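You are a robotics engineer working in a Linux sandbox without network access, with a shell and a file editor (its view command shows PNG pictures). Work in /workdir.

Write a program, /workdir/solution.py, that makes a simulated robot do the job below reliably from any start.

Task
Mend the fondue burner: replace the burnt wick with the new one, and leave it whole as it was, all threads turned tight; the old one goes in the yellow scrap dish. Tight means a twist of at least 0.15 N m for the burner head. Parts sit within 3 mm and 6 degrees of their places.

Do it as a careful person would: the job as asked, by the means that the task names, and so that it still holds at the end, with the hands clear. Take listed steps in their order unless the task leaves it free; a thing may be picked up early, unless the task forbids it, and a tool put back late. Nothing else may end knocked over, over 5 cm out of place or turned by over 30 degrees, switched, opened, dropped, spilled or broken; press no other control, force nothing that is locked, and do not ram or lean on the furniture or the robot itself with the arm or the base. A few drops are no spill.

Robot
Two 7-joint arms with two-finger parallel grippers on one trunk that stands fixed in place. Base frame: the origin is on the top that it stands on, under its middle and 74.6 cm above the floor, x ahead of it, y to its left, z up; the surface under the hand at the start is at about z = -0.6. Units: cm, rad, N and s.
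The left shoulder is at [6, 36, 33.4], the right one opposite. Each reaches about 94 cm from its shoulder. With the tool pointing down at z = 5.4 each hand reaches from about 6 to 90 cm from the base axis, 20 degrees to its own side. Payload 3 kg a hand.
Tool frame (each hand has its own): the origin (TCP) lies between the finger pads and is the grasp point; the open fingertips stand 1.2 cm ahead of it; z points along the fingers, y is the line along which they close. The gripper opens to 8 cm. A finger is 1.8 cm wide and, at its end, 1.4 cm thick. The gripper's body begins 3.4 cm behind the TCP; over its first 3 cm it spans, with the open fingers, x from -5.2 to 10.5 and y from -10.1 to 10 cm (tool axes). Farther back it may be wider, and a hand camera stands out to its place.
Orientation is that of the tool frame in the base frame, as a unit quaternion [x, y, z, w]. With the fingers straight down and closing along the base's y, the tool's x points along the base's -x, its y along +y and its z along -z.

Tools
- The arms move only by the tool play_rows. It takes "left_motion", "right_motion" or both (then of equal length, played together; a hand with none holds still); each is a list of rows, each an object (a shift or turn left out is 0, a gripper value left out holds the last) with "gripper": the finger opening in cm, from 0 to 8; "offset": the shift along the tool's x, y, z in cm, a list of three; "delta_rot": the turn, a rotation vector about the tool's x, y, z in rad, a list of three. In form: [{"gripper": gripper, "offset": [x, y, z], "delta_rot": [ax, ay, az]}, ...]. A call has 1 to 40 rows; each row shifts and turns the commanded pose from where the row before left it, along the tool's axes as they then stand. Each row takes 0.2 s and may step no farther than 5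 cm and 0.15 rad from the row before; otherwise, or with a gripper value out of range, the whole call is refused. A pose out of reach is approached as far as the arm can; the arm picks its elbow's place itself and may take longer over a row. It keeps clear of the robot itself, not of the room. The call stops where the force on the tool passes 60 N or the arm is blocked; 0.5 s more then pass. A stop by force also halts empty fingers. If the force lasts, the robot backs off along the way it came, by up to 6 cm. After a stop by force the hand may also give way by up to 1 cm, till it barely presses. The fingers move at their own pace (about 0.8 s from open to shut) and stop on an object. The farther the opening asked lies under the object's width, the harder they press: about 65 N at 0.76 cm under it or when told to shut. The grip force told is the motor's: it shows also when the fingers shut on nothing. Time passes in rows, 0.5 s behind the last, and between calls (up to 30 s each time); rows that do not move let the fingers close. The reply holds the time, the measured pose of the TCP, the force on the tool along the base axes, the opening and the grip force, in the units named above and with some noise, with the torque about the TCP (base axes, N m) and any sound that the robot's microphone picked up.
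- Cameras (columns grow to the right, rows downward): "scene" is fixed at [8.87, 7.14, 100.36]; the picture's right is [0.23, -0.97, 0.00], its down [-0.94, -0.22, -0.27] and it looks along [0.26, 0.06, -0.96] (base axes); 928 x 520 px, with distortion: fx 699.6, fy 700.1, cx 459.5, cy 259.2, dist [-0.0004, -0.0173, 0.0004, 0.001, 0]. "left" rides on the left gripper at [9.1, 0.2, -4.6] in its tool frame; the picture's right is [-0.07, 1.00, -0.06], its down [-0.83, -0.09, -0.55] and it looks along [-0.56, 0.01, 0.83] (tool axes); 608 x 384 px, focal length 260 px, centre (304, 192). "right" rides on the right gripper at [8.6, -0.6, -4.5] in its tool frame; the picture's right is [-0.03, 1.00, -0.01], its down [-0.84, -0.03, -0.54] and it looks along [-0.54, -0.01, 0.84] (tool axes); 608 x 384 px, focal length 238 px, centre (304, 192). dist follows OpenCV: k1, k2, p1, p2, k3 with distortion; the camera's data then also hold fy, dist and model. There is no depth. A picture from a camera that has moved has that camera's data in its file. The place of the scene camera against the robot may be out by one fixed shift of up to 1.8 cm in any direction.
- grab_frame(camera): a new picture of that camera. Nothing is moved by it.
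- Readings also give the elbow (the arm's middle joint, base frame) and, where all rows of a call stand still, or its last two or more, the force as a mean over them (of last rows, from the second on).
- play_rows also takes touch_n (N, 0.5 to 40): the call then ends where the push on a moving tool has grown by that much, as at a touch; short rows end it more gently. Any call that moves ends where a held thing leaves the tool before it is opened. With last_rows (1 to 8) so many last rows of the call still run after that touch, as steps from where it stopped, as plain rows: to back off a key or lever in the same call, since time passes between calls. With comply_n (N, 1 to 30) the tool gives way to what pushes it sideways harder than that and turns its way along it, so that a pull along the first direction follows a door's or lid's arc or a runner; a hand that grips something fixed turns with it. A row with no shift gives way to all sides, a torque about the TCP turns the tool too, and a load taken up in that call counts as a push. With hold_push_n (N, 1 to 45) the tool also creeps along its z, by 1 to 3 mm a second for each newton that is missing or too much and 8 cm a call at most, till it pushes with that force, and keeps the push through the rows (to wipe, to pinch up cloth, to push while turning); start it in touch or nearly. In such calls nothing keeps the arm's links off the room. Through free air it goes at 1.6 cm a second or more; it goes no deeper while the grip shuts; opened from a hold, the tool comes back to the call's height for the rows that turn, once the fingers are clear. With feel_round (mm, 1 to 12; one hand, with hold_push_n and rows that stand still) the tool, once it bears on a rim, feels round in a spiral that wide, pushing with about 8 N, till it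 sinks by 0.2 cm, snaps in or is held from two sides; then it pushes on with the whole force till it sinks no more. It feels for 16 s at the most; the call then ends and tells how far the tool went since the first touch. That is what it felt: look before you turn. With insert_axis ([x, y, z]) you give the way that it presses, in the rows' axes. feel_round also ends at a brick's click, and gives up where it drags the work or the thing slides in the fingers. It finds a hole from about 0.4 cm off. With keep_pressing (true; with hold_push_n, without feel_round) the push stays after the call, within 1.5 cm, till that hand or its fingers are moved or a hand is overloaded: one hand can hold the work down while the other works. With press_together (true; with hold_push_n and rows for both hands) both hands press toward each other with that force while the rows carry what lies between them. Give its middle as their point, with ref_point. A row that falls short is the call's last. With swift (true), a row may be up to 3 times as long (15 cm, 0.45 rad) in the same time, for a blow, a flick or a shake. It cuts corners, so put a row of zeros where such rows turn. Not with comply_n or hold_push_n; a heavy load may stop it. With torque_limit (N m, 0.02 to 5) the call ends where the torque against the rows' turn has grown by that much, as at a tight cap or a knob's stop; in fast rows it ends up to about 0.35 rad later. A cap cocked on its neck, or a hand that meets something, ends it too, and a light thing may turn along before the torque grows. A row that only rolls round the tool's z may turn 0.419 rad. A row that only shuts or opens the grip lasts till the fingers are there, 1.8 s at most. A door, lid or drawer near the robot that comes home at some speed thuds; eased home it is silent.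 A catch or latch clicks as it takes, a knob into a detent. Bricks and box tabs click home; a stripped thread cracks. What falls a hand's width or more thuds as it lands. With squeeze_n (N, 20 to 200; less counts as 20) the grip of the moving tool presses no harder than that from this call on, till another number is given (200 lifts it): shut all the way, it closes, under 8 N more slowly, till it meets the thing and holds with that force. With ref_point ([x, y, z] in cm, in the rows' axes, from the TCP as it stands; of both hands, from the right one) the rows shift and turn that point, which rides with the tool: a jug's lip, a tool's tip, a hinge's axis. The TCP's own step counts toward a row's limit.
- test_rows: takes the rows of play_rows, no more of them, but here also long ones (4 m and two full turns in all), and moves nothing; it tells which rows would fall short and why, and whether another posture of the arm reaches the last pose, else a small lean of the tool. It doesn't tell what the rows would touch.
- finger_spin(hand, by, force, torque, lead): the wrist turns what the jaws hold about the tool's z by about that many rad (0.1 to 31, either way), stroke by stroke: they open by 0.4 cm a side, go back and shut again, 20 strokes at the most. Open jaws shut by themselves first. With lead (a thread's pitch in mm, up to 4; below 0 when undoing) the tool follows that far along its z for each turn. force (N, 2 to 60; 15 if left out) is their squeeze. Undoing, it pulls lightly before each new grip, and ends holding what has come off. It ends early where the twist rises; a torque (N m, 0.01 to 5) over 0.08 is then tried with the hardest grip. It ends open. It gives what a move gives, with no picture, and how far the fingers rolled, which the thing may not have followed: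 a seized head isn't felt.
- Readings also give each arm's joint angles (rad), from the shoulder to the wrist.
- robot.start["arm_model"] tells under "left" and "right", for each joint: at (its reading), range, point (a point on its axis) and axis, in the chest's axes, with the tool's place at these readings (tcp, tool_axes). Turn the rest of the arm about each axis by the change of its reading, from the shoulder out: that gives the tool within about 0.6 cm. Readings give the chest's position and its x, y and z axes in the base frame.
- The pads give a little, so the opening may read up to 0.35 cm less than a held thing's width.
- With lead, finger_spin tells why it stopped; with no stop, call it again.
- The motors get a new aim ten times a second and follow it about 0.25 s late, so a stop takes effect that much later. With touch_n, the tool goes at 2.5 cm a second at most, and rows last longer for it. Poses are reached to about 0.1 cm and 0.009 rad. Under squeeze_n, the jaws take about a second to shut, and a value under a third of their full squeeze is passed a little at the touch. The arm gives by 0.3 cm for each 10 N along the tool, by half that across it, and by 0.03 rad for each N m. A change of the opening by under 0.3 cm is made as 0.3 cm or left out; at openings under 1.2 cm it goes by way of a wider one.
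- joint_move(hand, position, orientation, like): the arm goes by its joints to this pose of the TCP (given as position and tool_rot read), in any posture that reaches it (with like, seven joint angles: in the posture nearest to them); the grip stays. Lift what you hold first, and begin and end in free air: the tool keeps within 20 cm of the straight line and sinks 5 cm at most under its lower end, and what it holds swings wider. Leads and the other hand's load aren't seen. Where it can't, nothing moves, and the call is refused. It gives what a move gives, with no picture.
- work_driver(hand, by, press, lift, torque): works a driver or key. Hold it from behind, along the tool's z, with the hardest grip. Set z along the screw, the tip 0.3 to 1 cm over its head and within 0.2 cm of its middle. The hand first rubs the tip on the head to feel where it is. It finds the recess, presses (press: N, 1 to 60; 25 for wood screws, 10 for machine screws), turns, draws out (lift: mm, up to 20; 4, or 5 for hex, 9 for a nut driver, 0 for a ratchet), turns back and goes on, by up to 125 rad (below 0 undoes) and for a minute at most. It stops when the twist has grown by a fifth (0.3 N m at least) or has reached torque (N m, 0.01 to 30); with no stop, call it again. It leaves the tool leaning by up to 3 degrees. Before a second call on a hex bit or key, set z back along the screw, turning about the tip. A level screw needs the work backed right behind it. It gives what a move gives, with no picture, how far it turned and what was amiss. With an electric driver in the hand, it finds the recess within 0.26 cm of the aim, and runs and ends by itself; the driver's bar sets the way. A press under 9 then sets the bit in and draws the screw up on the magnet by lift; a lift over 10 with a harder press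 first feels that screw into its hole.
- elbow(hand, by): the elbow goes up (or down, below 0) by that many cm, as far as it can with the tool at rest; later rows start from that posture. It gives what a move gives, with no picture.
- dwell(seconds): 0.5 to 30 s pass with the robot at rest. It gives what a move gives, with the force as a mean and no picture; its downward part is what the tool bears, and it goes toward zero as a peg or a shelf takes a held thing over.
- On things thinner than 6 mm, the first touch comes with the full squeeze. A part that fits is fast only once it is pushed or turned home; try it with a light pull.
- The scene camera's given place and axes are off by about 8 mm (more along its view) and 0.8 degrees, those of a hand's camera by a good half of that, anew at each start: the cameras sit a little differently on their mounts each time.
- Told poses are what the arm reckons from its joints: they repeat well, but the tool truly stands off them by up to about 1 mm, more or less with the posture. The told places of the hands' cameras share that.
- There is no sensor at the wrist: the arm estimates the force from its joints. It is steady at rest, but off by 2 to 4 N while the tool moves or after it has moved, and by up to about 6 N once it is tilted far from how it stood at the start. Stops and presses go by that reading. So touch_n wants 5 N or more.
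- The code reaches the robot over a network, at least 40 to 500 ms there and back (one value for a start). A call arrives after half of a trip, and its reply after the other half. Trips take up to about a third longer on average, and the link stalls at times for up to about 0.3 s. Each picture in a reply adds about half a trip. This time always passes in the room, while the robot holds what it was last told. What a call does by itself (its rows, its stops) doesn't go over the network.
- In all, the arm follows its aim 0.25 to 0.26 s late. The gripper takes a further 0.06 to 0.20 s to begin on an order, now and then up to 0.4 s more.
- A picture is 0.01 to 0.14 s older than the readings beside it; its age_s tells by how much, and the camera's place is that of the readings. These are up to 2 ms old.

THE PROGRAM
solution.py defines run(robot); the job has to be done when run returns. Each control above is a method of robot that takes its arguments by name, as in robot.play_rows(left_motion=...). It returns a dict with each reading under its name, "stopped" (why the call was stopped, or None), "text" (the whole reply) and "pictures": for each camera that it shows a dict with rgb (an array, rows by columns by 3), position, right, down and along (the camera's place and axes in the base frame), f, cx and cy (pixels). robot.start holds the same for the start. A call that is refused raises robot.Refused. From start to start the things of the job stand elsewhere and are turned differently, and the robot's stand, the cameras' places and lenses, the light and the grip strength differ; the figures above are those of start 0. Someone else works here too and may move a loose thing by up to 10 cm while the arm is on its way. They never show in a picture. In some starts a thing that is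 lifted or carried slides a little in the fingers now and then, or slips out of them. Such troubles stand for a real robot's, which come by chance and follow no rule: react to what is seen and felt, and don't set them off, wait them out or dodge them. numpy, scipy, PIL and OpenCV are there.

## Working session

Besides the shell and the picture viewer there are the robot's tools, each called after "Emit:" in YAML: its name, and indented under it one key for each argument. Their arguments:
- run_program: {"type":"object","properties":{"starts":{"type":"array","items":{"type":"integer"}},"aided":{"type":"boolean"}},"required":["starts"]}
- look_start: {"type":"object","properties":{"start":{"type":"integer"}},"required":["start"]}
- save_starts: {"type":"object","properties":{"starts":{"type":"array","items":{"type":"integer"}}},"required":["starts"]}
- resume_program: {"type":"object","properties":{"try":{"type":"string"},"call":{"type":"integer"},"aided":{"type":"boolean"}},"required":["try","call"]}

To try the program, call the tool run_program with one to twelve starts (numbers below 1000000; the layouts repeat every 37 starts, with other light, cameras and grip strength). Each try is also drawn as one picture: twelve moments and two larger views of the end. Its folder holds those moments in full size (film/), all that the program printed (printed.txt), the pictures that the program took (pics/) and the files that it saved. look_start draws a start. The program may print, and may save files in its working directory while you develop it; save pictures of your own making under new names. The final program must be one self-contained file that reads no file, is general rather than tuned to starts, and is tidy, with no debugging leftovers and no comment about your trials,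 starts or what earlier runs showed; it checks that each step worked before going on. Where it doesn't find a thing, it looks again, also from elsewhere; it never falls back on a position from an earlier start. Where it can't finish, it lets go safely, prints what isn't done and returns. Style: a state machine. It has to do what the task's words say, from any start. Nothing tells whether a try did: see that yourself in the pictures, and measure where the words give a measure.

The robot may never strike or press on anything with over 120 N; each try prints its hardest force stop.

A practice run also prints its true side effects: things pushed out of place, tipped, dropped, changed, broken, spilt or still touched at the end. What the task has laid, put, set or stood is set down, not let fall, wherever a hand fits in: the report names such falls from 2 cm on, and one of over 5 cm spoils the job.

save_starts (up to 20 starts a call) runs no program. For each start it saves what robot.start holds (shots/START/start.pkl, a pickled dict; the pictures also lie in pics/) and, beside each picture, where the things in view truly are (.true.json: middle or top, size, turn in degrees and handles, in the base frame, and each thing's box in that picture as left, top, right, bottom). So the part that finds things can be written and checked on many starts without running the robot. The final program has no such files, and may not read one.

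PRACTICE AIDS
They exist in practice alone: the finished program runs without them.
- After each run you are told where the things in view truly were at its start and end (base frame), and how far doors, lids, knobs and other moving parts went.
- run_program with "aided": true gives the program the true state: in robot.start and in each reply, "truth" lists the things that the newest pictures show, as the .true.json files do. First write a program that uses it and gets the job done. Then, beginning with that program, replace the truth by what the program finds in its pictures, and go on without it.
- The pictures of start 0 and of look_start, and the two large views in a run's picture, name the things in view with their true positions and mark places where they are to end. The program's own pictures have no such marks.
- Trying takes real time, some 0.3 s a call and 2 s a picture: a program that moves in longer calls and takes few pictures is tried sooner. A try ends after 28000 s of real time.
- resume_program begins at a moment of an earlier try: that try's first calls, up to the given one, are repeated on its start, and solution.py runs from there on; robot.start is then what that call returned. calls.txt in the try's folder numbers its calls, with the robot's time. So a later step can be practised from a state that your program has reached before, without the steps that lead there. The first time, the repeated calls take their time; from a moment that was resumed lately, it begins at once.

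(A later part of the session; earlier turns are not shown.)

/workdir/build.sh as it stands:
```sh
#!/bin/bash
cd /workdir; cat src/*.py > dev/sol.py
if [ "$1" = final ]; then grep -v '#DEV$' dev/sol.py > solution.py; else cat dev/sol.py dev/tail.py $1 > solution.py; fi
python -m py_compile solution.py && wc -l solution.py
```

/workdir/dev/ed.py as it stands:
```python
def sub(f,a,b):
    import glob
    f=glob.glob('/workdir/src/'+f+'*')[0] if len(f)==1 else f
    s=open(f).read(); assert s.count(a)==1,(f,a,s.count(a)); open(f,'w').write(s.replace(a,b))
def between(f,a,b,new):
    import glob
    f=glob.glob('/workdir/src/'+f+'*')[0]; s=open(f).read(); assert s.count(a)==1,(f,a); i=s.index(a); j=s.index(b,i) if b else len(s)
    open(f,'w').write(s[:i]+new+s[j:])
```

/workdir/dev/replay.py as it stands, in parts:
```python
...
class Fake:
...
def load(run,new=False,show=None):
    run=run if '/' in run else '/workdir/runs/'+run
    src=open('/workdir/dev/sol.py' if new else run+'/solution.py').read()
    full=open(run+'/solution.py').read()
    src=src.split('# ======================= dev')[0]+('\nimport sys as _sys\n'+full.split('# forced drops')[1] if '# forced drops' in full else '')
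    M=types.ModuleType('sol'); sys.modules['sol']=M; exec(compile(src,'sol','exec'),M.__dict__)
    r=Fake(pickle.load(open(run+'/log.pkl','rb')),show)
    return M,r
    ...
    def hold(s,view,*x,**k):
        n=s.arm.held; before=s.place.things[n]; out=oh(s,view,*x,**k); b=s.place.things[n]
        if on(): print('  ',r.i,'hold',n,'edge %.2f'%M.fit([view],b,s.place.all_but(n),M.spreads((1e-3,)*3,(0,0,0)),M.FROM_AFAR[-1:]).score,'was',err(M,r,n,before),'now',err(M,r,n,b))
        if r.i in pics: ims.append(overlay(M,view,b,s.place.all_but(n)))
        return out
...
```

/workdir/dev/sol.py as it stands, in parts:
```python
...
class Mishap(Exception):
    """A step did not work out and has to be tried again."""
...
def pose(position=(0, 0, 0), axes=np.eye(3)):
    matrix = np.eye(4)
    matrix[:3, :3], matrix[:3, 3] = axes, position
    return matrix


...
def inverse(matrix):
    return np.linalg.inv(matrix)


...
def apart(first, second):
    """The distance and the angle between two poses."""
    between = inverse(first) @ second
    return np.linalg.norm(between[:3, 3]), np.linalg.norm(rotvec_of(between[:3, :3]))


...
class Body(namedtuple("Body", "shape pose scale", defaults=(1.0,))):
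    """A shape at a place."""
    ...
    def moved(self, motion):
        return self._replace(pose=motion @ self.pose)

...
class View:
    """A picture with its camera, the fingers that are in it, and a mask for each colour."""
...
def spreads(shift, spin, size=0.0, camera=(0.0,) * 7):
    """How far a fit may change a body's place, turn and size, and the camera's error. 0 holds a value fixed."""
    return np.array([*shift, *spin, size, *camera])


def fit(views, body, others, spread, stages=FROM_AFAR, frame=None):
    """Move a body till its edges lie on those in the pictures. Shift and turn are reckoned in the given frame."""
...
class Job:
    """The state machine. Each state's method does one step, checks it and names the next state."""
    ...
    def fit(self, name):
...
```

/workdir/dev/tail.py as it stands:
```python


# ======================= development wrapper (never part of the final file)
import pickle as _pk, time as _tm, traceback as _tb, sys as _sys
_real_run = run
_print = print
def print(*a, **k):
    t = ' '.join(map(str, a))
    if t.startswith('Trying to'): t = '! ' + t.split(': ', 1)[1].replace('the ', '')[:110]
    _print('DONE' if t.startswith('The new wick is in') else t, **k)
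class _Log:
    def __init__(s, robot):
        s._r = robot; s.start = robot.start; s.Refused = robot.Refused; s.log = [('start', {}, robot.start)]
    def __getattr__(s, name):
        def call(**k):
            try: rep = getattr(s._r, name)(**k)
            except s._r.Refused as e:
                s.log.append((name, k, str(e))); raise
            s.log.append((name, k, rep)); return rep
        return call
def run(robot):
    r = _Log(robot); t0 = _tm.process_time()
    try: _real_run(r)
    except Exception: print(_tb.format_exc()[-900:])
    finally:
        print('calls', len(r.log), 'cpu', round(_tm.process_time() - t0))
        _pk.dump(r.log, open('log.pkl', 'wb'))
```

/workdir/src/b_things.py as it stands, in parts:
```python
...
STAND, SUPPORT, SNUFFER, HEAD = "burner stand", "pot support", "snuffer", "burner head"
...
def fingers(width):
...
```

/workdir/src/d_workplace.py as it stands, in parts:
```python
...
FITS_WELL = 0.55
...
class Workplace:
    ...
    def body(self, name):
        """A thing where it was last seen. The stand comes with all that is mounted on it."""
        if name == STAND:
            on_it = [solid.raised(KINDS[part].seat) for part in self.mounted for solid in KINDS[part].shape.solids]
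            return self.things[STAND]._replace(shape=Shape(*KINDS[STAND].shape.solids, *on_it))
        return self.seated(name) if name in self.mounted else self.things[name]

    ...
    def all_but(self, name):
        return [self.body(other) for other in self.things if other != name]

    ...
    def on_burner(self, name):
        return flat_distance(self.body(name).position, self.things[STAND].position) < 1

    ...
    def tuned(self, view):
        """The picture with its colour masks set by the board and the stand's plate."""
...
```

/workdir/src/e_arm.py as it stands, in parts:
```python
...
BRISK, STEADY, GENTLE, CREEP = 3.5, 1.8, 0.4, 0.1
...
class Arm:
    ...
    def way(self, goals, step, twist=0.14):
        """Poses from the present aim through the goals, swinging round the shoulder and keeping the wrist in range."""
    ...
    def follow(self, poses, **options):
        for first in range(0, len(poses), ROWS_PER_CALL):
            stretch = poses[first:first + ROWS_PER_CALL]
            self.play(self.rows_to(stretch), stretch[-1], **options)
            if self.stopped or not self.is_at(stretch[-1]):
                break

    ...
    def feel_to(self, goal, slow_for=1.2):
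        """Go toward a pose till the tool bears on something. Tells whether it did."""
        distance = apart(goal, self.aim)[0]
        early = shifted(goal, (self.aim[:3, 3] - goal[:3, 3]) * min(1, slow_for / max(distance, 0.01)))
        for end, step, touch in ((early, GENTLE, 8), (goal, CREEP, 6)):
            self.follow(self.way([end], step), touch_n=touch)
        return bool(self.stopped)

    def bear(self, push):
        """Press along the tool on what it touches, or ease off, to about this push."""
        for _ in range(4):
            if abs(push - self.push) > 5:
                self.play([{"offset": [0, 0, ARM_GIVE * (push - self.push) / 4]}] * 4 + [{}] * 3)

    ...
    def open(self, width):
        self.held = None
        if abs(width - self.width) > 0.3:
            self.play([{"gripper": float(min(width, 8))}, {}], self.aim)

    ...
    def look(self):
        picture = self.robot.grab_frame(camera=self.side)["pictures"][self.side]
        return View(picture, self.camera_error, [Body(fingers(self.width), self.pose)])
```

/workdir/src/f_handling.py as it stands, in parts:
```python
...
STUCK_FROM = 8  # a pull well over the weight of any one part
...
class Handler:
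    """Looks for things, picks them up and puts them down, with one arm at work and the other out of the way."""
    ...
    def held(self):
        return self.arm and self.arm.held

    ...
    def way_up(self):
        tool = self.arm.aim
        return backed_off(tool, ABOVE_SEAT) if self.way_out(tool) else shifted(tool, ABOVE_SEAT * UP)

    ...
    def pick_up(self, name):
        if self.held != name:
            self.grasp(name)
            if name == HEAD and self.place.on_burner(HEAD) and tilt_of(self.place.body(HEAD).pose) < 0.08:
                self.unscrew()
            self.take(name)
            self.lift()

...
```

Emit:
run_program:
  starts: [2,9,14,20,26,31]
  aided: true

```text
start 2: the program ran to its end; ended at 1150 s after 654 calls; force stops 0; side effects: none; picture: runs/045_start2/film.png
truly, at the start (base frame, cm): new wick middle [20.9, 17.7, 1.0], turned -131.0 degrees; snuffer middle [34.7, -2.8, 7.4], turned -96.0 degrees; pot support middle [35.8, -2.9, 9.6], turned -96.0 degrees; burner head middle [34.7, -2.8, 5.0], turned -96.0 degrees; yellow scrap dish top [38.0, 21.0, 1.1], turned -100.0 degrees; fondue burner leaflet middle [65.6, 17.6, 12.9], turned -97.0 degrees; scrap dish middle [38.0, 21.0, 1.8], turned 80.0 degrees; burner stand middle [34.7, -2.8, 5.4], turned -96.0 degrees; green work board middle [34.7, -2.8, 0.2], turned -96.0 degrees
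truly, at the end (base frame, cm): snuffer middle [35.9, -2.0, 7.4], turned -13.0 degrees; pot support middle [36.9, -2.6, 9.6], turned -126.0 degrees; burner head middle [35.9, -1.9, 5.0], turned 46.0 degrees; burnt wick middle [37.9, 20.9, 2.5], turned -59.0 degrees; yellow scrap dish top [38.0, 21.0, 1.1], turned -100.0 degrees
DROP pot support [34. -7. 14.]
! pot support slipped out of fingers.
DROP snuffer [27. -9. 14.]
! snuffer slipped out of fingers.
DROP burnt wick [36. -2. 12.]
! burnt wick slipped out of fingers.
! fingers did not get hold of burnt wick.
DROP new wick [26. 13.  9.]
! new wick slipped out of fingers.
DROP burner head [ 25. -13.   9.]
! burner head slipped out of fingers.
tight 36 -0.02 36 28 37 39 59 68
turned -0.51
tight 42 -0.02 27 24 28 27 62 85
DONE
calls 655 cpu 134

start 9: the program ran to its end; ended at 775 s after 424 calls; force stops 0; side effects: none; picture: runs/045_start9/film.png
truly, at the start (base frame, cm): new wick middle [19.8, 18.4, 2.4], turned -174.0 degrees; snuffer middle [28.2, 0.6, 7.9], turned -91.0 degrees; pot support middle [29.3, 0.6, 10.3], turned -91.0 degrees; burner head middle [28.2, 0.6, 5.4], turned -91.0 degrees; yellow scrap dish top [29.7, 24.3, 1.3], turned -85.0 degrees; fondue burner leaflet middle [55.6, 12.3, 13.1], turned -92.0 degrees; scrap dish middle [29.7, 24.3, 2.0], turned 95.0 degrees; burner stand middle [28.2, 0.6, 5.8], turned -91.0 degrees; green work board middle [28.2, 0.6, 0.4], turned -91.0 degrees
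truly, at the end (base frame, cm): new wick middle [19.8, 18.4, 2.4], turned -174.0 degrees; snuffer middle [33.1, -11.6, 2.3], turned -72.0 degrees; pot support middle [25.8, -20.4, 1.5], turned 10.0 degrees; burner head middle [34.4, 13.4, 2.8], turned -31.0 degrees; burnt wick middle [1.8, 6.4, 1.5], turned -166.0 degrees; yellow scrap dish top [29.7, 24.3, 1.3], turned -85.0 degrees
DROP pot support [ 30. -15.  14.]
! pot support slipped out of fingers.
DROP snuffer [28.  1. 15.]
! snuffer slipped out of fingers.
DROP burnt wick [30. 19. 13.]
! burnt wick slipped out of fingers.
! there is no room for right hand there.
! there is no room for right hand there.
! there is no room for right hand there.
! there is no room for right hand there.
! there is no room for right hand there.
! there is no room for right hand there.
! there is no room for right hand there.
! there is no room for right hand there.
! there is no room for right hand there.
Not done: put the burnt wick in the scrap dish; put the new wick in; screw the burner head on; tighten the burner head; turn the stand back to how it stood; put the snuffer back; put the pot support back; look the work over; take the hands away.
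calls 425 cpu 119

start 14: the program ran to its end; ended at 2016 s after 955 calls; force stops 0; side effects: none; picture: runs/045_start14/film.png
truly, at the start (base frame, cm): new wick middle [24.4, 16.5, 2.5], turned -30.0 degrees; snuffer middle [34.1, -2.0, 7.8], turned -103.0 degrees; pot support middle [35.2, -2.3, 10.2], turned -103.0 degrees; burner head middle [34.1, -2.0, 5.4], turned -103.0 degrees; yellow scrap dish top [40.7, 21.2, 1.4], turned 174.0 degrees; fondue burner leaflet middle [65.2, 4.0, 13.1], turned -103.0 degrees; scrap dish middle [40.7, 21.2, 2.0], turned -6.0 degrees; burner stand middle [34.1, -2.0, 5.8], turned -103.0 degrees; green work board middle [34.1, -2.0, 0.4], turned -103.0 degrees
truly, at the end (base frame, cm): snuffer middle [34.0, -2.1, 7.8], turned 35.0 degrees; pot support middle [35.2, -2.3, 10.2], turned -103.0 degrees; burner head middle [34.0, -2.1, 5.4], turned 122.0 degrees; burnt wick middle [40.6, 21.2, 2.8], turned -24.0 degrees; yellow scrap dish top [40.7, 21.2, 1.4], turned 174.0 degrees
DROP burnt wick [34. -2. 13.]
! burnt wick slipped out of fingers.
DROP new wick [27. 13. 10.]
! new wick slipped out of fingers.
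DROP burner head [33. -5. 17.]
! burner head slipped out of fingers.
! fingers did not get hold of burner head.
! right hand did not get to where it was sent: stopped in row 1 (right hand): arm was blocked (forearm on robot'
! fingers did not get hold of burner head.
! fingers did not get hold of burner head.
! fingers did not get hold of burner head.
! fingers did not get hold of burner head.
! fingers did not get hold of burner head.
tight 20 -0.05 7 9 10 6 45 65
DROP snuffer [24. -9. 15.]
! snuffer slipped out of fingers.
DROP pot support [ 33. -19.  14.]
! pot support slipped out of fingers.
DONE
calls 956 cpu 473

start 20: the program ran to its end; ended at 1322 s after 649 calls; force stops 0; side effects: none; picture: runs/045_start20/film.png
truly, at the start (base frame, cm): new wick middle [61.2, -11.6, 1.2], turned -97.0 degrees; snuffer middle [39.1, -17.3, 7.8], turned 150.0 degrees; pot support middle [38.5, -18.3, 10.1], turned 150.0 degrees; burner head middle [39.1, -17.3, 5.4], turned 150.0 degrees; yellow scrap dish top [58.4, -32.1, 1.4], turned 158.0 degrees; fondue burner leaflet middle [35.6, -47.8, 13.1], turned 150.0 degrees; burner stand middle [39.1, -17.3, 5.8], turned 150.0 degrees; green work board middle [39.1, -17.3, 0.4], turned 150.0 degrees; scrap dish middle [58.4, -32.1, 2.0], turned -22.0 degrees
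truly, at the end (base frame, cm): snuffer middle [39.1, -17.3, 7.8], turned 129.0 degrees; pot support middle [38.7, -18.3, 10.1], turned 153.0 degrees; burner head middle [39.1, -17.2, 5.4], turned 42.0 degrees; burnt wick middle [58.6, -32.1, 2.8], turned 153.0 degrees; yellow scrap dish top [58.4, -32.1, 1.4], turned 158.0 degrees; fondue burner leaflet middle [35.6, -47.8, 13.1], turned 150.0 degrees
DROP pot support [25. -9.  9.]
! pot support slipped out of fingers.
DROP snuffer [35. -4.  7.]
! snuffer slipped out of fingers.
DROP burner head [ 39. -17.  14.]
! burner head slipped out of fingers.
DROP burnt wick [ 41. -18.  16.]
! burnt wick slipped out of fingers.
DROP new wick [ 47. -15.  15.]
! new wick slipped out of fingers.
tight 27 0.07 9 44 26 43 46 69
turned 0.51
tight 14 -0.06 31 39 40 40 42 63
DONE
calls 650 cpu 130

start 26: the program ran to its end; ended at 1215 s after 816 calls; force stops 0; side effects: none; picture: runs/045_start26/film.png
truly, at the start (base frame, cm): new wick middle [63.2, -23.4, 1.6], turned 96.0 degrees; snuffer middle [36.5, -20.7, 6.8], turned 146.0 degrees; pot support middle [35.9, -21.7, 9.1], turned 146.0 degrees; burner head middle [36.5, -20.7, 4.5], turned 146.0 degrees; yellow scrap dish top [54.7, -32.7, 0.6], turned 31.0 degrees; fondue burner leaflet middle [42.2, -57.4, 12.3], turned 145.0 degrees; burner stand middle [36.5, -20.7, 4.9], turned 146.0 degrees; green work board middle [36.5, -20.7, -0.4], turned 146.0 degrees; scrap dish middle [54.7, -32.7, 1.2], turned -149.0 degrees
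truly, at the end (base frame, cm): new wick middle [34.9, -20.3, 3.5], turned 116.0 degrees; snuffer middle [34.8, -20.2, 6.8], turned -147.0 degrees; pot support middle [33.6, -20.4, 9.1], turned 93.0 degrees; burner head middle [34.8, -20.3, 4.5], turned 146.0 degrees; burnt wick middle [54.8, -32.6, 2.0], turned 74.0 degrees; yellow scrap dish top [54.7, -32.6, 0.6], turned 31.0 degrees; fondue burner leaflet middle [42.2, -57.4, 12.3], turned 145.0 degrees
DROP pot support [18. -4.  6.]
! pot support slipped out of fingers.
DROP snuffer [ 38. -22.  14.]
! snuffer slipped out of fingers.
! burner head does not come free.
! burner head does not come free.
DROP burnt wick [ 48. -26.  13.]
! burnt wick slipped out of fingers.
DROP new wick [ 37. -21.  15.]
! new wick slipped out of fingers.
DROP burner head [ 42. -33.  15.]
! burner head slipped out of fingers.
! burner head has not run down its thread.
tight 93 -0.02 35 44 42 28 32 32
turned -0.9
tight 108 -0.05 57 46 43 33 21 33
DONE
calls 817 cpu 118

start 31: the program ran to its end; ended at 3233 s after 1138 calls; force stops 5, the hardest at 146 N; side effects: fb base was pushed out of place; picture: runs/045_start31/film.png
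truly, at the start (base frame, cm): new wick middle [22.2, 19.5, 0.4], turned -15.0 degrees; snuffer middle [32.7, -1.4, 6.8], turned -104.0 degrees; pot support middle [33.8, -1.6, 9.0], turned -104.0 degrees; burner head middle [32.7, -1.4, 4.4], turned -104.0 degrees; yellow scrap dish top [40.7, 20.4, 0.5], turned -105.0 degrees; fondue burner leaflet middle [61.4, 2.8, 12.3], turned -103.0 degrees; burner stand middle [32.7, -1.4, 4.8], turned -104.0 degrees; green work board middle [32.7, -1.4, -0.4], turned -104.0 degrees; scrap dish middle [40.7, 20.4, 1.2], turned 75.0 degrees
truly, at the end (base frame, cm): new wick middle [22.6, 19.6, 0.4], turned -16.0 degrees; snuffer middle [28.2, 0.6, 1.4], turned 104.0 degrees; pot support middle [25.8, -23.6, 0.7], turned -152.0 degrees; burner head middle [22.3, -9.8, 4.4], turned -108.0 degrees; burnt wick middle [22.4, -9.8, 3.4], turned -105.0 degrees; yellow scrap dish top [40.7, 20.4, 0.5], turned -105.0 degrees
DROP pot support [31. -9. 13.]
! pot support slipped out of fingers.
DROP snuffer [27. -7. 13.]
! snuffer slipped out of fingers.
! left hand did not get to where it was sent: stopped in row 17 (left hand): force on tool passed its limit at 1
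! snuffer is no longer where it was.
! left hand did not get to where it was sent: stopped in row 17 (left hand): force on tool passed its limit at 8
! there is no room for right hand there.
! there is no room for left hand there.
! left hand did not get to where it was sent: stopped in row 18 (left hand): force on tool passed its limit at 8
! fingers met something before they were round snuffer.
! snuffer is nowhere to be seen.
! left hand did not get to where it was sent: stopped in row 17 (left hand): force on tool passed its limit at 8
Not done: lift off the snuffer; loosen the burner head; unscrew the burner head; put the burnt wick in the scrap dish; put the new wick in; screw the burner head on; tighten the burner head; turn the stand back to how it stood; put the snuffer back; put the pot support back; look the work over; take the hands away.
calls 1139 cpu 1250
```

View /workdir/runs/045_start31/film.png

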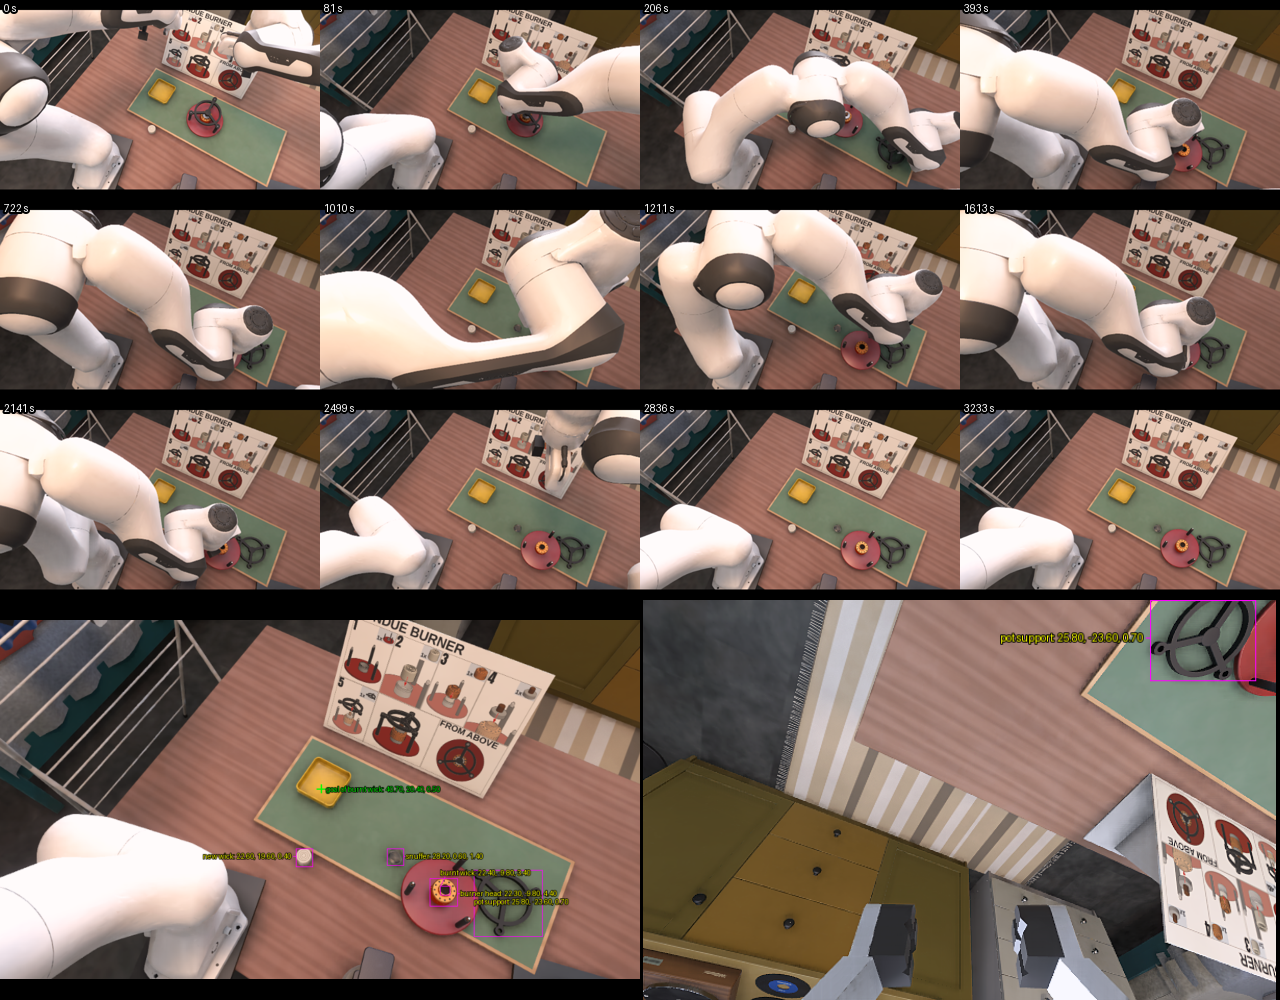

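```bash
cd /workdir && python - <<'E'
import pickle
L=pickle.load(open('runs/045_start31/log.pkl','rb'))
for i,(n,k,r) in enumerate(L):
    if not isinstance(r,str) and r.get('stopped') and 'as much as was asked' not in r['stopped']: print(i,n,r['left_position'],r['left_tool_rot'],r['stopped'][:260])
    if n=='play_rows' and len(list(k.values())[0])==3 and 'gripper' in list(k.values())[0][0]: print(i,'drop')
E
```

```text
66 drop
110 play_rows [21.54, -10.73, 9.05] [0.765, 0.644, -0.008, 0.004] stopped in row 12 (left hand): the force on the tool passed its limit at 72 N (the readings are from after the stop); the commanded pose is now the measured one
112 drop
216 play_rows [18.88, -5.39, 10.76] [0.439, 0.895, -0.03, 0.071] stopped in row 17 (left hand): the force on the tool passed its limit at 146 N (the readings are from after the stop); the commanded pose is now the measured one
362 play_rows [12.08, -14.21, 10.72] [0.722, 0.685, -0.051, 0.077] stopped in row 17 (left hand): the force on the tool passed its limit at 83 N (the readings are from after the stop); the commanded pose is now the measured one
792 play_rows [19.98, -5.23, 9.64] [0.278, 0.96, 0.017, 0.005] stopped in row 18 (left hand): the force on the tool passed its limit at 89 N (the readings are from after the stop); the commanded pose is now the measured one
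1131 play_rows [16.32, -17.28, 10.81] [0.979, -0.08, -0.182, -0.037] stopped in row 17 (left hand): the force on the tool passed its limit at 81 N (the readings are from after the stop); the commanded pose is now the measured one
```

```bash
cd /workdir && python dev/replay.py 045_start31 -c 88,116 2>&1 | cut -c1-200; python - <<'E'
import pickle
L=pickle.load(open('runs/045_start31/log.pkl','rb'))
last=None
for i,(n,k,r) in enumerate(L[:400]):
    if not isinstance(r,str) and r.get('truth') and r.get('pictures'):
        s=[(t['name'],t.get('centre'),t.get('tilt')) for t in r['truth'] if t['name'] in('burner head','snuffer')]
        if s!=last and s: print(i,r['t'],s)
        last=s
E
```

```text
   >>> 65 DROP pot support [31. -9. 13.]
   >>> 66 Trying to lift off the pot support: the pot support slipped out of the fingers.
88 t203 l feel_to<set_down<put_aside [26.15, -24.76, 2.5] F [1.2, 1.7, -2.4] Tz 0.07 w 0.92 j3,7 0.302 0.297  
89 t206 l feel_to<set_down<put_aside [26.13, -24.76, 1.81] F [2.1, 2.2, -1.9] Tz 0.04 w 0.92 j3,7 0.298 0.297 row 12 (left hand): TOUCH 
90 t207 l open<let_go<set_down<put_aside<remove_ [26.14, -24.76, 1.81] F [2.2, 2.1, 0.3] Tz -0.01 w 1.91 j3,7 0.298 0.297  
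91 t210 l move<let_go<set_down [26.71, -25.86, 5.57] F [1.5, 1.4, 0.4] Tz 0.16 w 1.91 j3,7 0.309 0.29  
94 t214 l move<travel<look_at [32.74, -1.28, 19.59] F [1.1, 1.3, -0.4] Tz -0.04 w 1.91 j3,7 0.367 -0.464  
95 grab left look<look<look_at<look_for<find<grasp
97 t218 l open<hover_over<grasp<pick_up<remove_s [32.74, -1.29, 19.58] F [1.2, 1.3, -0.5] Tz -0.06 w 3.21 j3,7 0.367 -0.464  
98 t220 l move<travel<hover_over [32.55, -1.27, 12.19] F [0.9, 1.0, -0.7] Tz 0.06 w 3.21 j3,7 0.351 -0.452  
99 grab left look<look<grasp<pick_up<remove_snuffer
101 t223 l move<travel<hover_over [32.66, -1.25, 12.2] F [0.7, 1.3, -1.0] Tz 0.04 w 3.21 j3,7 0.349 -0.454  
102 t225 l feel_to<close_on<grasp [32.63, -1.25, 9.38] F [-0.4, 1.8, 1.1] Tz -0.12 w 3.21 j3,7 0.316 -0.401  
103 t228 l feel_to<close_on<grasp [32.67, -1.24, 8.23] F [0.4, 1.8, 0.9] Tz -0.02 w 3.21 j3,7 0.298 -0.379  
104 t230 l shut<close_on<grasp<pick_up<remove_snu [32.68, -1.24, 8.23] F [0.6, 1.8, 0.9] Tz -0.08 w 1.26 j3,7 0.298 -0.38  
105 t232 l lift<pick_up<remove_snuffer [32.65, -1.26, 8.45] F [1.5, 2.3, -4.9] Tz -0.12 w 1.26 j3,7 0.3 -0.38  
106 t233 l lift<pick_up<remove_snuffer [32.61, -1.22, 8.98] F [1.0, 1.9, -5.9] Tz 0.06 w 1.26 j3,7 0.311 -0.389  
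107 t235 l lift<pick_up<remove_snuffer [32.6, -1.25, 9.6] F [1.3, 1.4, -6.2] Tz 0.11 w 1.26 j3,7 0.321 -0.401  
108 t239 l lift<pick_up<remove_snuffer [32.61, -1.23, 11.55] F [0.2, 0.0, -7.1] Tz 0.08 w 1.26 j3,7 0.347 -0.438  
110 t242 l move<travel<set_down [21.54, -10.73, 9.05] F [1.3, 1.4, 0.5] Tz -0.02 w 1.27 j3,7 0.428 -0.286 row 12 (left hand): the force on the tool passed its limit at 72 N (the readings are from afte
111 t244 l move<travel<set_down [26.58, -6.78, 13.44] F [1.1, -0.7, 0.8] Tz 0.04 w 1.27 j3,7 0.459 -0.415  
   >>> 111 DROP snuffer [27. -7. 13.]
112 t246 l move<travel<set_down<put_aside<remove_ [26.57, -6.79, 13.44] F [1.2, -0.9, 0.9] Tz 0.03 w 2.48 j3,7 0.457 -0.414  ['heard: thud']
   >>> 112 Trying to lift off the snuffer: the snuffer slipped out of the fingers.
113 t248 l move<back_away<safely [26.56, -6.78, 16.61] F [2.2, 1.2, -1.5] Tz -0.06 w 2.48 j3,7 0.483 -0.475  
115 t250 l move<travel<look_at [26.59, -6.87, 16.79] F [0.9, 0.4, -1.6] Tz -0.03 w 2.48 j3,7 0.489 -0.574  
116 grab left look<look<look_at<look_for<find<grasp
log ends
0 0.0 [('snuffer', [32.7, -1.4, 6.8], 0), ('burner head', [32.7, -1.4, 4.4], 0)]Traceback (most recent call last):
  File "<stdin>", line 7, in <module>
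KeyError: 't'
```

```bash
cd /workdir && cat > solution.py <<'E'
import cv2, numpy as np
def run(robot):
    def show(r): print(r['left_position'], r['left_ft_force'], r['left_wrist_torque'], r['stopped'])
    ims = []
    def truth():
        r = robot.grab_frame(camera="left"); ims.append(np.asarray(r['pictures']['left']['rgb'])[..., ::-1])
        print('   ', [(t['name'][-5:], t.get('tilt'), t.get('yaw'), t.get('centre')) for t in r['truth'] if t['name'] in ('burner head', 'snuffer')])
    truth()
    for n in (3, 3, 3):
        show(robot.play_rows(left_motion=[{'offset': [0, 0, -0.145]}] * n + [{}])); truth()
    for a in (0.1, -0.1):
        show(robot.play_rows(left_motion=[{'delta_rot': [0, 0, a]}] * 3)); truth()
    cv2.imwrite('look.png', np.vstack([np.hstack(ims[0:2]), np.hstack(ims[3:6:2])]))
E
```

```text
(no output)
```

Emit:
resume_program:
  try: "045_start31"
  call: 104
  aided: true

```text
start 31: the program ran to its end; ended at 240 s after 11 calls; force stops 0; side effects: fb snuffer is still touched; picture: runs/046_start31/film.png
truly, at the start (base frame, cm): new wick middle [22.2, 19.5, 0.4], turned -15.0 degrees; snuffer middle [32.7, -1.4, 6.8], turned -104.0 degrees; pot support middle [33.8, -1.6, 9.0], turned -104.0 degrees; burner head middle [32.7, -1.4, 4.4], turned -104.0 degrees; yellow scrap dish top [40.7, 20.4, 0.5], turned -105.0 degrees; fondue burner leaflet middle [61.4, 2.8, 12.3], turned -103.0 degrees; burner stand middle [32.7, -1.4, 4.8], turned -104.0 degrees; green work board middle [32.7, -1.4, -0.4], turned -104.0 degrees; scrap dish middle [40.7, 20.4, 1.2], turned 75.0 degrees
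truly, at the end (base frame, cm): new wick middle [22.2, 19.5, 0.4], turned -15.0 degrees; snuffer middle [32.6, -1.1, 8.0], turned -104.0 degrees; pot support middle [25.3, -23.4, 0.7], turned -150.0 degrees; burner head middle [32.6, -1.2, 4.4], turned -104.0 degrees; burner stand middle [32.6, -1.2, 4.8], turned -105.0 degrees; green work board middle [32.7, -1.4, -0.4], turned -104.0 degrees; scrap dish middle [40.7, 20.4, 1.2], turned 75.0 degrees; fondue burner leaflet middle [61.4, 2.8, 12.3], turned -103.0 degrees
    [('uffer', 0, -104.0, [32.7, -1.1, 6.8]), (' head', 0, -104.0, [32.6, -1.3, 4.4])]
[32.61, -1.24, 8.46] [0.2, 2.0, -6.5] [-0.13, -0.01, -0.04] None
    [('uffer', 0, -104.0, [32.6, -1.2, 7.0]), (' head', 0, -104.0, [32.6, -1.3, 4.6])]
[32.63, -1.27, 9.02] [0.0, 1.1, -0.6] [0.04, -0.06, -0.21] None
    [('uffer', 0, -104.0, [32.6, -1.2, 7.5]), (' head', 0, -104.0, [32.6, -1.2, 4.4])]
[32.63, -1.24, 9.44] [0.7, 0.5, -0.7] [0.09, 0.04, -0.18] None
    [('uffer', 0, -104.0, [32.6, -1.2, 8.0]), (' head', 0, -104.0, [32.6, -1.2, 4.4])]
[32.64, -1.24, 9.43] [0.9, 0.9, 0.5] [0.12, -0.06, 0.05] None
    [('uffer', 0, -121.0, [32.7, -1.1, 8.0]), (' head', 0, -104.0, [32.6, -1.2, 4.4])]
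[32.62, -1.21, 9.43] [1.6, 0.8, 1.2] [0.14, 0.03, -0.13] None
    [('uffer', 0, -104.0, [32.6, -1.1, 8.0]), (' head', 0, -104.0, [32.6, -1.2, 4.4])]
```

```bash
cd /workdir && python dev/replay.py 045_start31 -m 1,104 2>&1 | grep -E 'calib|stand' | cut -c1-200; python - <<'E'
import pickle
L=pickle.load(open('runs/045_start31/log.pkl','rb'))
for i in (95,99):
    for t in L[i][2]['truth']:
        if t['name'] in('burner head','snuffer'): print(i,t)
E
ls runs/046_start31
```

```text
   18 calib left [-0.17 -0.23  0.28  0.04 -0.5  -0.45 -0.31] scale 0.984 err [0.04 0.05 0.1 ] tilt 0/0 yaw 0.5 z 0.16 half [13.4 32.7]
   36 calib right [-0.18  0.15  0.04  0.23  0.24 -0.32 -0.4 ] scale 0.984 err [0.04 0.   0.06] tilt 0/0 yaw 0.3 z 0.16 half [13.4 32.7]
   49 match burner stand 1 merit 1.38 edge 0.95 like [0.86] err [0.08 0.05 0.07] tilt 0/0 yaw 0.5
   53 match burner stand 2 merit 1.42 edge 0.95 like [0.86 0.93] err [0.08 0.04 0.08] tilt 0/0 yaw 0.5
   95 match burner stand 1 merit 1.40 edge 0.95 like [0.89] err [0.05 0.06 0.03] tilt 0/0 yaw 0.1
   99 match burner stand 2 merit 1.32 edge 0.88 like [0.9  0.84] err [0.05 0.05 0.02] tilt 0/0 yaw 0.1
95 {'name': 'snuffer', 'centre': [32.7, -1.1, 6.8], 'size': [3.4, 3.4, 2.6], 'yaw': -104.0, 'tilt': 0, 'foot_top_z': [5.5, 8.1]}
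95 {'name': 'burner head', 'centre': [32.6, -1.3, 4.4], 'size': [4.9, 4.9, 3.6], 'yaw': -104.0, 'tilt': 0, 'foot_top_z': [2.6, 6.2]}
99 {'name': 'snuffer', 'centre': [32.7, -1.1, 6.8], 'size': [3.4, 3.4, 2.6], 'yaw': -104.0, 'tilt': 0, 'foot_top_z': [5.5, 8.1]}
99 {'name': 'burner head', 'centre': [32.6, -1.3, 4.4], 'size': [4.9, 4.9, 3.6], 'yaw': -104.0, 'tilt': 0, 'foot_top_z': [2.6, 6.2]}
calls.txt
film
film.png
look.png
pics
printed.txt
solution.py
```

View /workdir/runs/046_start31/look.png

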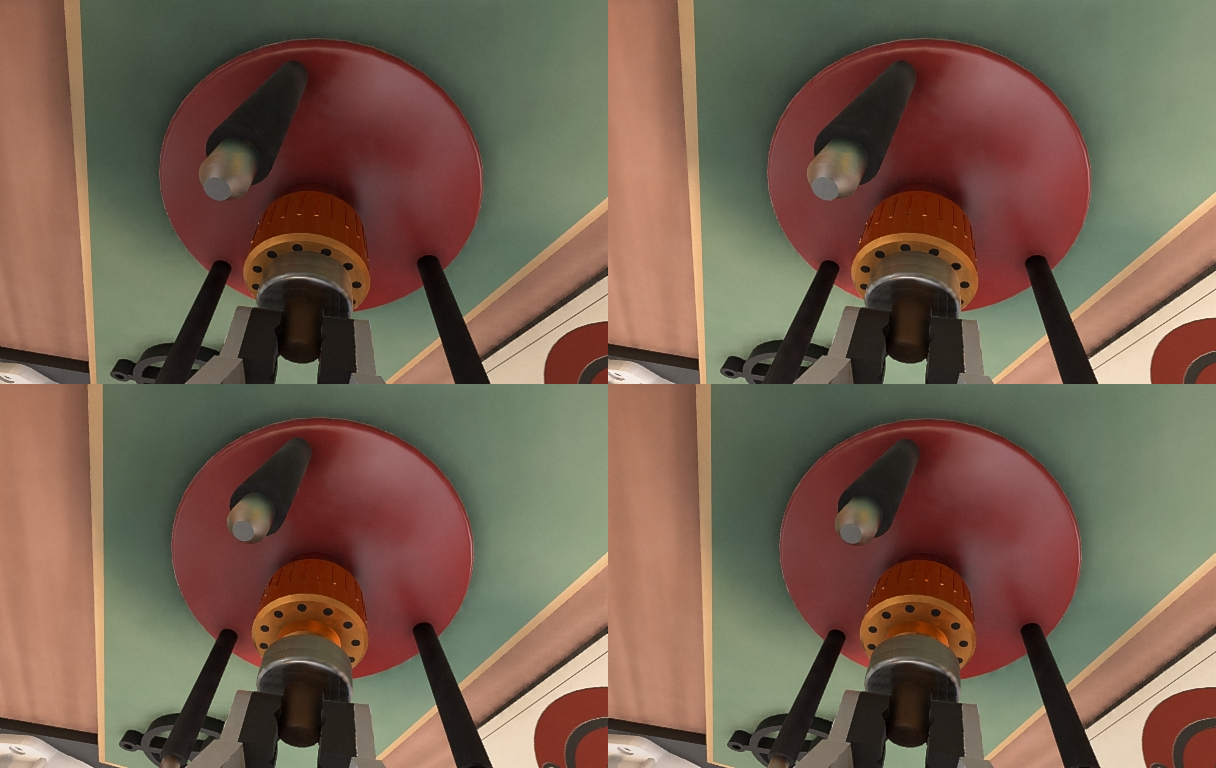

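```bash
cd /workdir && ls runs/042_start116/pics runs/046_start31/pics; cat > solution.py <<'E'
import cv2, numpy as np
def run(robot):
    def show(r): print(r['left_position'], r['left_ft_force'], r['left_wrist_torque'], r['stopped'])
    def truth():
        r = robot.grab_frame(camera="left")
        print('   ', [(t['name'][-5:], t.get('tilt'), t.get('yaw'), t.get('centre')) for t in r['truth'] if t['name'] in ('burner head', 'snuffer')])
    for a in (0.1, -0.1):
        show(robot.play_rows(left_motion=[{'delta_rot': [0, 0, a]}] * 3)); truth()
    for n in (3, 3, 3):
        show(robot.play_rows(left_motion=[{'offset': [0, 0, -0.145]}] * n + [{}])); truth()
E
```

```text
runs/042_start116/pics:
105_left.json
105_left.png
107_left.json
107_left.png
109_left.json
109_left.png
111_left.json
111_left.png

runs/046_start31/pics:
131_left.json
131_left.png
133_left.json
133_left.png
135_left.json
135_left.png
137_left.json
137_left.png
139_left.json
139_left.png
141_left.json
141_left.png
```

Emit:
resume_program:
  try: "045_start31"
  call: 104
  aided: true

```text
start 31: the program ran to its end; ended at 240 s after 10 calls; force stops 0; side effects: fb snuffer is still touched; picture: runs/047_start31/film.png
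truly, at the start (base frame, cm): new wick middle [22.2, 19.5, 0.4], turned -15.0 degrees; snuffer middle [32.7, -1.4, 6.8], turned -104.0 degrees; pot support middle [33.8, -1.6, 9.0], turned -104.0 degrees; burner head middle [32.7, -1.4, 4.4], turned -104.0 degrees; yellow scrap dish top [40.7, 20.4, 0.5], turned -105.0 degrees; fondue burner leaflet middle [61.4, 2.8, 12.3], turned -103.0 degrees; burner stand middle [32.7, -1.4, 4.8], turned -104.0 degrees; green work board middle [32.7, -1.4, -0.4], turned -104.0 degrees; scrap dish middle [40.7, 20.4, 1.2], turned 75.0 degrees
truly, at the end (base frame, cm): new wick middle [22.2, 19.5, 0.4], turned -15.0 degrees; snuffer middle [32.6, -1.1, 8.0], turned -99.0 degrees; pot support middle [25.3, -23.4, 0.7], turned -150.0 degrees; burner head middle [32.6, -1.3, 4.4], turned -100.0 degrees; burner stand middle [32.6, -1.3, 4.8], turned -116.0 degrees; green work board middle [32.7, -1.4, -0.4], turned -104.0 degrees; scrap dish middle [40.7, 20.4, 1.2], turned 75.0 degrees; fondue burner leaflet middle [61.4, 2.8, 12.3], turned -103.0 degrees
[32.65, -1.22, 8.25] [2.2, 0.6, 0.5] [-0.08, 0.12, -0.02] None
    [('uffer', 0, -116.0, [32.7, -1.2, 6.8]), (' head', 0, -116.0, [32.6, -1.3, 4.4])]
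[32.64, -1.21, 8.26] [0.8, 1.3, 1.5] [-0.1, -0.01, -0.08] None
    [('uffer', 0, -99.0, [32.6, -1.1, 6.8]), (' head', 0, -99.0, [32.6, -1.3, 4.4])]
[32.6, -1.26, 8.36] [1.2, 1.4, -5.5] [0.0, 0.03, 0.07] None
    [('uffer', 0, -99.0, [32.6, -1.2, 6.9]), (' head', 0, -99.0, [32.6, -1.3, 4.5])]
[32.61, -1.28, 9.0] [-0.3, 1.2, -0.3] [0.17, -0.18, -0.04] None
    [('uffer', 0, -99.0, [32.6, -1.2, 7.5]), (' head', 0, -100.0, [32.6, -1.3, 4.4])]
[32.61, -1.23, 9.43] [-0.6, 1.4, -0.9] [-0.2, -0.33, 0.01] None
    [('uffer', 0, -99.0, [32.6, -1.1, 8.0]), (' head', 0, -100.0, [32.6, -1.3, 4.4])]
```

```bash
cd /workdir && python - <<'E'
import sys; sys.path.insert(0,'dev')
from ed import *
between('f','    def lift(self):','    def pick_up(self, name):',
'''    def burner_came_along(self, since):
        """Whether the burner looks more as if it hung from the hand than as if it stood where it was."""
        arm, view = self.arm, self.look()
        stand, others = self.place.body(STAND), self.place.all_but(STAND)
        standing = fit([view], stand, others, spreads((0.3, 0.3, 0), (0, 0, 0.05)))
        hanging = fit([view], stand.moved(arm.pose @ inverse(since)), others,
                      spreads((0.1, 0.1, 0), (0.2, 0.2, 0.05)), frame=arm.pose)
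        print("lift", arm.held[-4:], round(standing.score, 2), round(hanging.score, 2), end="; ")  #DEV
        return standing.score < max(hanging.score, 0.7 * FITS_WELL)

    def lift(self):
        """Lift the held thing, off the burner bit by bit. If that takes force or the burner comes too, set it back."""
        arm, name, low = self.arm, self.arm.held, self.arm.aim
        from_burner = self.place.on_burner(name)
        poses = np.array(arm.way([self.way_up()], 1.5 * CREEP))
        for stage in np.split(poses, (3, 6, 9)) if from_burner else [poses]:
            arm.follow([*stage, stage[-1]])
            would_show = from_burner and apart(low, arm.pose)[0] > 1
            if arm.stopped or arm.push < -STUCK_FROM or (would_show and self.burner_came_along(low)):
                for _ in range(3):  # the burner's weight going off the hand feels like a touch
                    if arm.push < 5:
                        arm.feel_to(low)
                arm.bear(0)
                arm.held = None
                raise Mishap(f"the {name} does not come free")

''')
E
./build.sh; cat runs/042_start116/pics/105_left.json; cat > /tmp/t8.py <<'E'
import sys,glob,json; sys.path.insert(0,'/workdir/dev')
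from replay import *
N,_=load('040_start116',True)
for run,upto,tests in (('040_start116',80,['042','043','044']),('045_start31',104,['046','047'])):
    M,r=load(run); r.upto=upto; job=M.Job(r)
    try: job.run()
    except End: pass
    h=job.hands; arm=h.arm; low=arm.pose
    g=[l[2]['pictures']['left'] for l in r.log[:upto] if l[0]=='grab_frame' and 'left' in l[2]['pictures']][-1]
    gi=[i for i,l in enumerate(r.log[:upto]) if l[0]=='grab_frame'][-1]; rep=r.log[gi-1][2]
    tool=M.pose(rep['left_position'],M.Rotation.from_quat(rep['left_tool_rot']).as_matrix()); rel=M.inverse(M.View(g).camera.pose)@tool
    for t in tests:
        for k,f in enumerate(sorted(glob.glob(f'runs/{t}_*/pics/*left.json'))):
          for fake in ((0,1.2,3.2) if (t,k) in(('046',0),('043',0)) else (0,)):
            p=json.load(open(f)); p=p.get('camera',p) if isinstance(p.get('camera'),dict) else p; p['rgb']=cv2.imread(f[:-4]+'png')[...,::-1]; p['position']=np.add(p['position'],(0,0,fake))
            arm.pose=M.View(p).camera.pose@rel; arm.hold(arm.held,arm.held_pose)
            h.look=lambda:h.place.tuned(M.View(p,arm.camera_error,[M.Body(M.fingers(arm.width),arm.pose)]))
            print(t,'up %.1f'%(arm.pose[2,3]-low[2,3]),'fake' if fake else '',end=' '); print(N.Handler.burner_came_along(h,low))
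E
python /tmp/t8.py
```

```text
1837 solution.py
{"position": [39.77, 5.07, 14.39], "right": [0.7607, -0.6485, -0.0272], "down": [-0.4908, -0.6021, 0.6298], "along": [-0.4249, -0.4657, -0.7763], "f": 251.3, "cx": 304.0, "cy": 192.0, "age_s": 0.078}042 up 0.6  lift ffer 0.95 0.6; False
042 up 1.5  lift ffer 0.35 0.56; True
042 up 2.1  lift ffer 0.32 0.41; True
042 up 3.2  lift ffer 0.95 0.15; False
043 up -0.0  lift ffer 0.94 0.93; False
043 up 1.2 fake lift ffer 0.5 0.93; True
043 up 3.2 fake lift ffer 0.29 0.92; True
043 up 0.6  lift ffer 0.96 0.59; False
043 up 1.2  lift ffer 0.91 0.28; False
043 up 3.2  lift ffer 0.94 0.17; False
044 up 0.3  lift ffer 0.94 0.65; False
044 up 0.9  lift ffer 0.94 0.5; False
044 up 1.3  lift ffer 0.95 0.47; False
044 up 1.4  lift ffer 0.93 0.29; False
044 up 1.3  lift ffer 0.96 0.46; False
044 up 3.4  lift ffer 0.95 0.27; False
DROP pot support [31. -9. 13.]
Trying to lift off the pot support: the pot support slipped out of the fingers.
046 up 0.0  lift ffer 0.89 0.9; True
046 up 1.2 fake lift ffer 0.48 0.9; True
046 up 3.2 fake lift ffer 0.3 0.9; True
046 up 0.2  lift ffer 0.6 0.9; True
046 up 0.8  lift ffer 0.92 0.59; False
046 up 1.2  lift ffer 0.91 0.52; False
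046 up 1.2  lift ffer 0.93 0.28; False
046 up 1.2  lift ffer 0.9 0.49; False
047 up 0.0  lift ffer 0.62 0.89; True
047 up 0.0  lift ffer 0.59 0.61; True
047 up 0.1  lift ffer 0.47 0.6; True
047 up 0.8  lift ffer 0.61 0.32; False
047 up 1.2  lift ffer 0.64 0.23; False
```

```bash
cd /workdir && cat > /tmp/t9.py <<'E'
import pickle,glob,numpy as np,sys
from scipy.spatial.transform import Rotation as R
for f in sorted(sum([glob.glob(f'runs/{p}_*/log.pkl') for p in sys.argv[1:]],[])):
    L=pickle.load(open(f,'rb')); i=0
    def tw(r,h): z=R.from_quat(r[h+'_tool_rot']).as_matrix()[:,2]; return -np.dot(r[h+'_wrist_torque'],z),-np.dot(r[h+'_ft_force'],z)
    while i<len(L):
        if L[i][0]=='dwell':
            h=L[i][1]['hand']; s=np.mean([tw(l[2],h)[0] for l in L[i:i+8]]); i+=8; T=[]
            while i<len(L) and L[i][0]=='play_rows' and 'gripper' not in L[i][1][h+'_motion'][0]:
                if len(L[i][1][h+'_motion'])==1: T.append(tw(L[i][2],h))
                i+=1
            T=np.array(T); t=T[:,0]-s
            print(f[5:-8],len(t),'push %.0f..%.0f'%(T[0,1],T[-1,1]),' '.join('%.0f'%(100*t[k:k+5].mean()) for k in range(0,len(t),5)))
        i+=1
E
python /tmp/t9.py 036 037 040 045; python - <<'E'
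import pickle
L=pickle.load(open('runs/045_start26/log.pkl','rb'))
last=None
for i,(n,k,r) in enumerate(L):
    if n=='dwell' and L[i-1][0]!='dwell': print(i,'tighten')
    if n=='finger_spin': print(i,'spin',r['stopped'])
    if not isinstance(r,str) and r.get('truth') and r.get('pictures'):
        s=[(t['name'],t.get('yaw')) for t in r['truth'] if t['name'] in('burner stand',)]
        if s and s!=last: print(i,s,[(t.get('yaw'),t['centre']) for t in r['truth'] if t['name'] in('burner head',)]); last=s
E
```

```text
0 [('burner stand', 146.0)] [(146.0, [36.5, -20.7, 4.5])]
97 [('burner stand', 147.0)] [(147.0, [36.5, -20.8, 4.5])]
422 spin the grip shut on nothing
464 [('burner stand', 149.0)] [(39.0, [36.3, -20.7, 8.3])]
475 spin the twist at the wrist rose to the torque asked for
478 [('burner stand', 95.0)] [(159.0, [35.1, -20.4, 4.5])]
498 tighten
605 [('burner stand', 94.0)] [(147.0, [34.9, -20.3, 4.5])]
635 tighten
757 [('burner stand', 93.0)] [(146.0, [34.8, -20.3, 4.5])]Traceback (most recent call last):
  File "/tmp/t9.py", line 8, in <module>
    h=L[i][1]['hand']; s=np.mean([tw(l[2],h)[0] for l in L[i:i+8]]); i+=8; T=[]
      ~~~~~~~^^^^^^^^
KeyError: 'hand'
```

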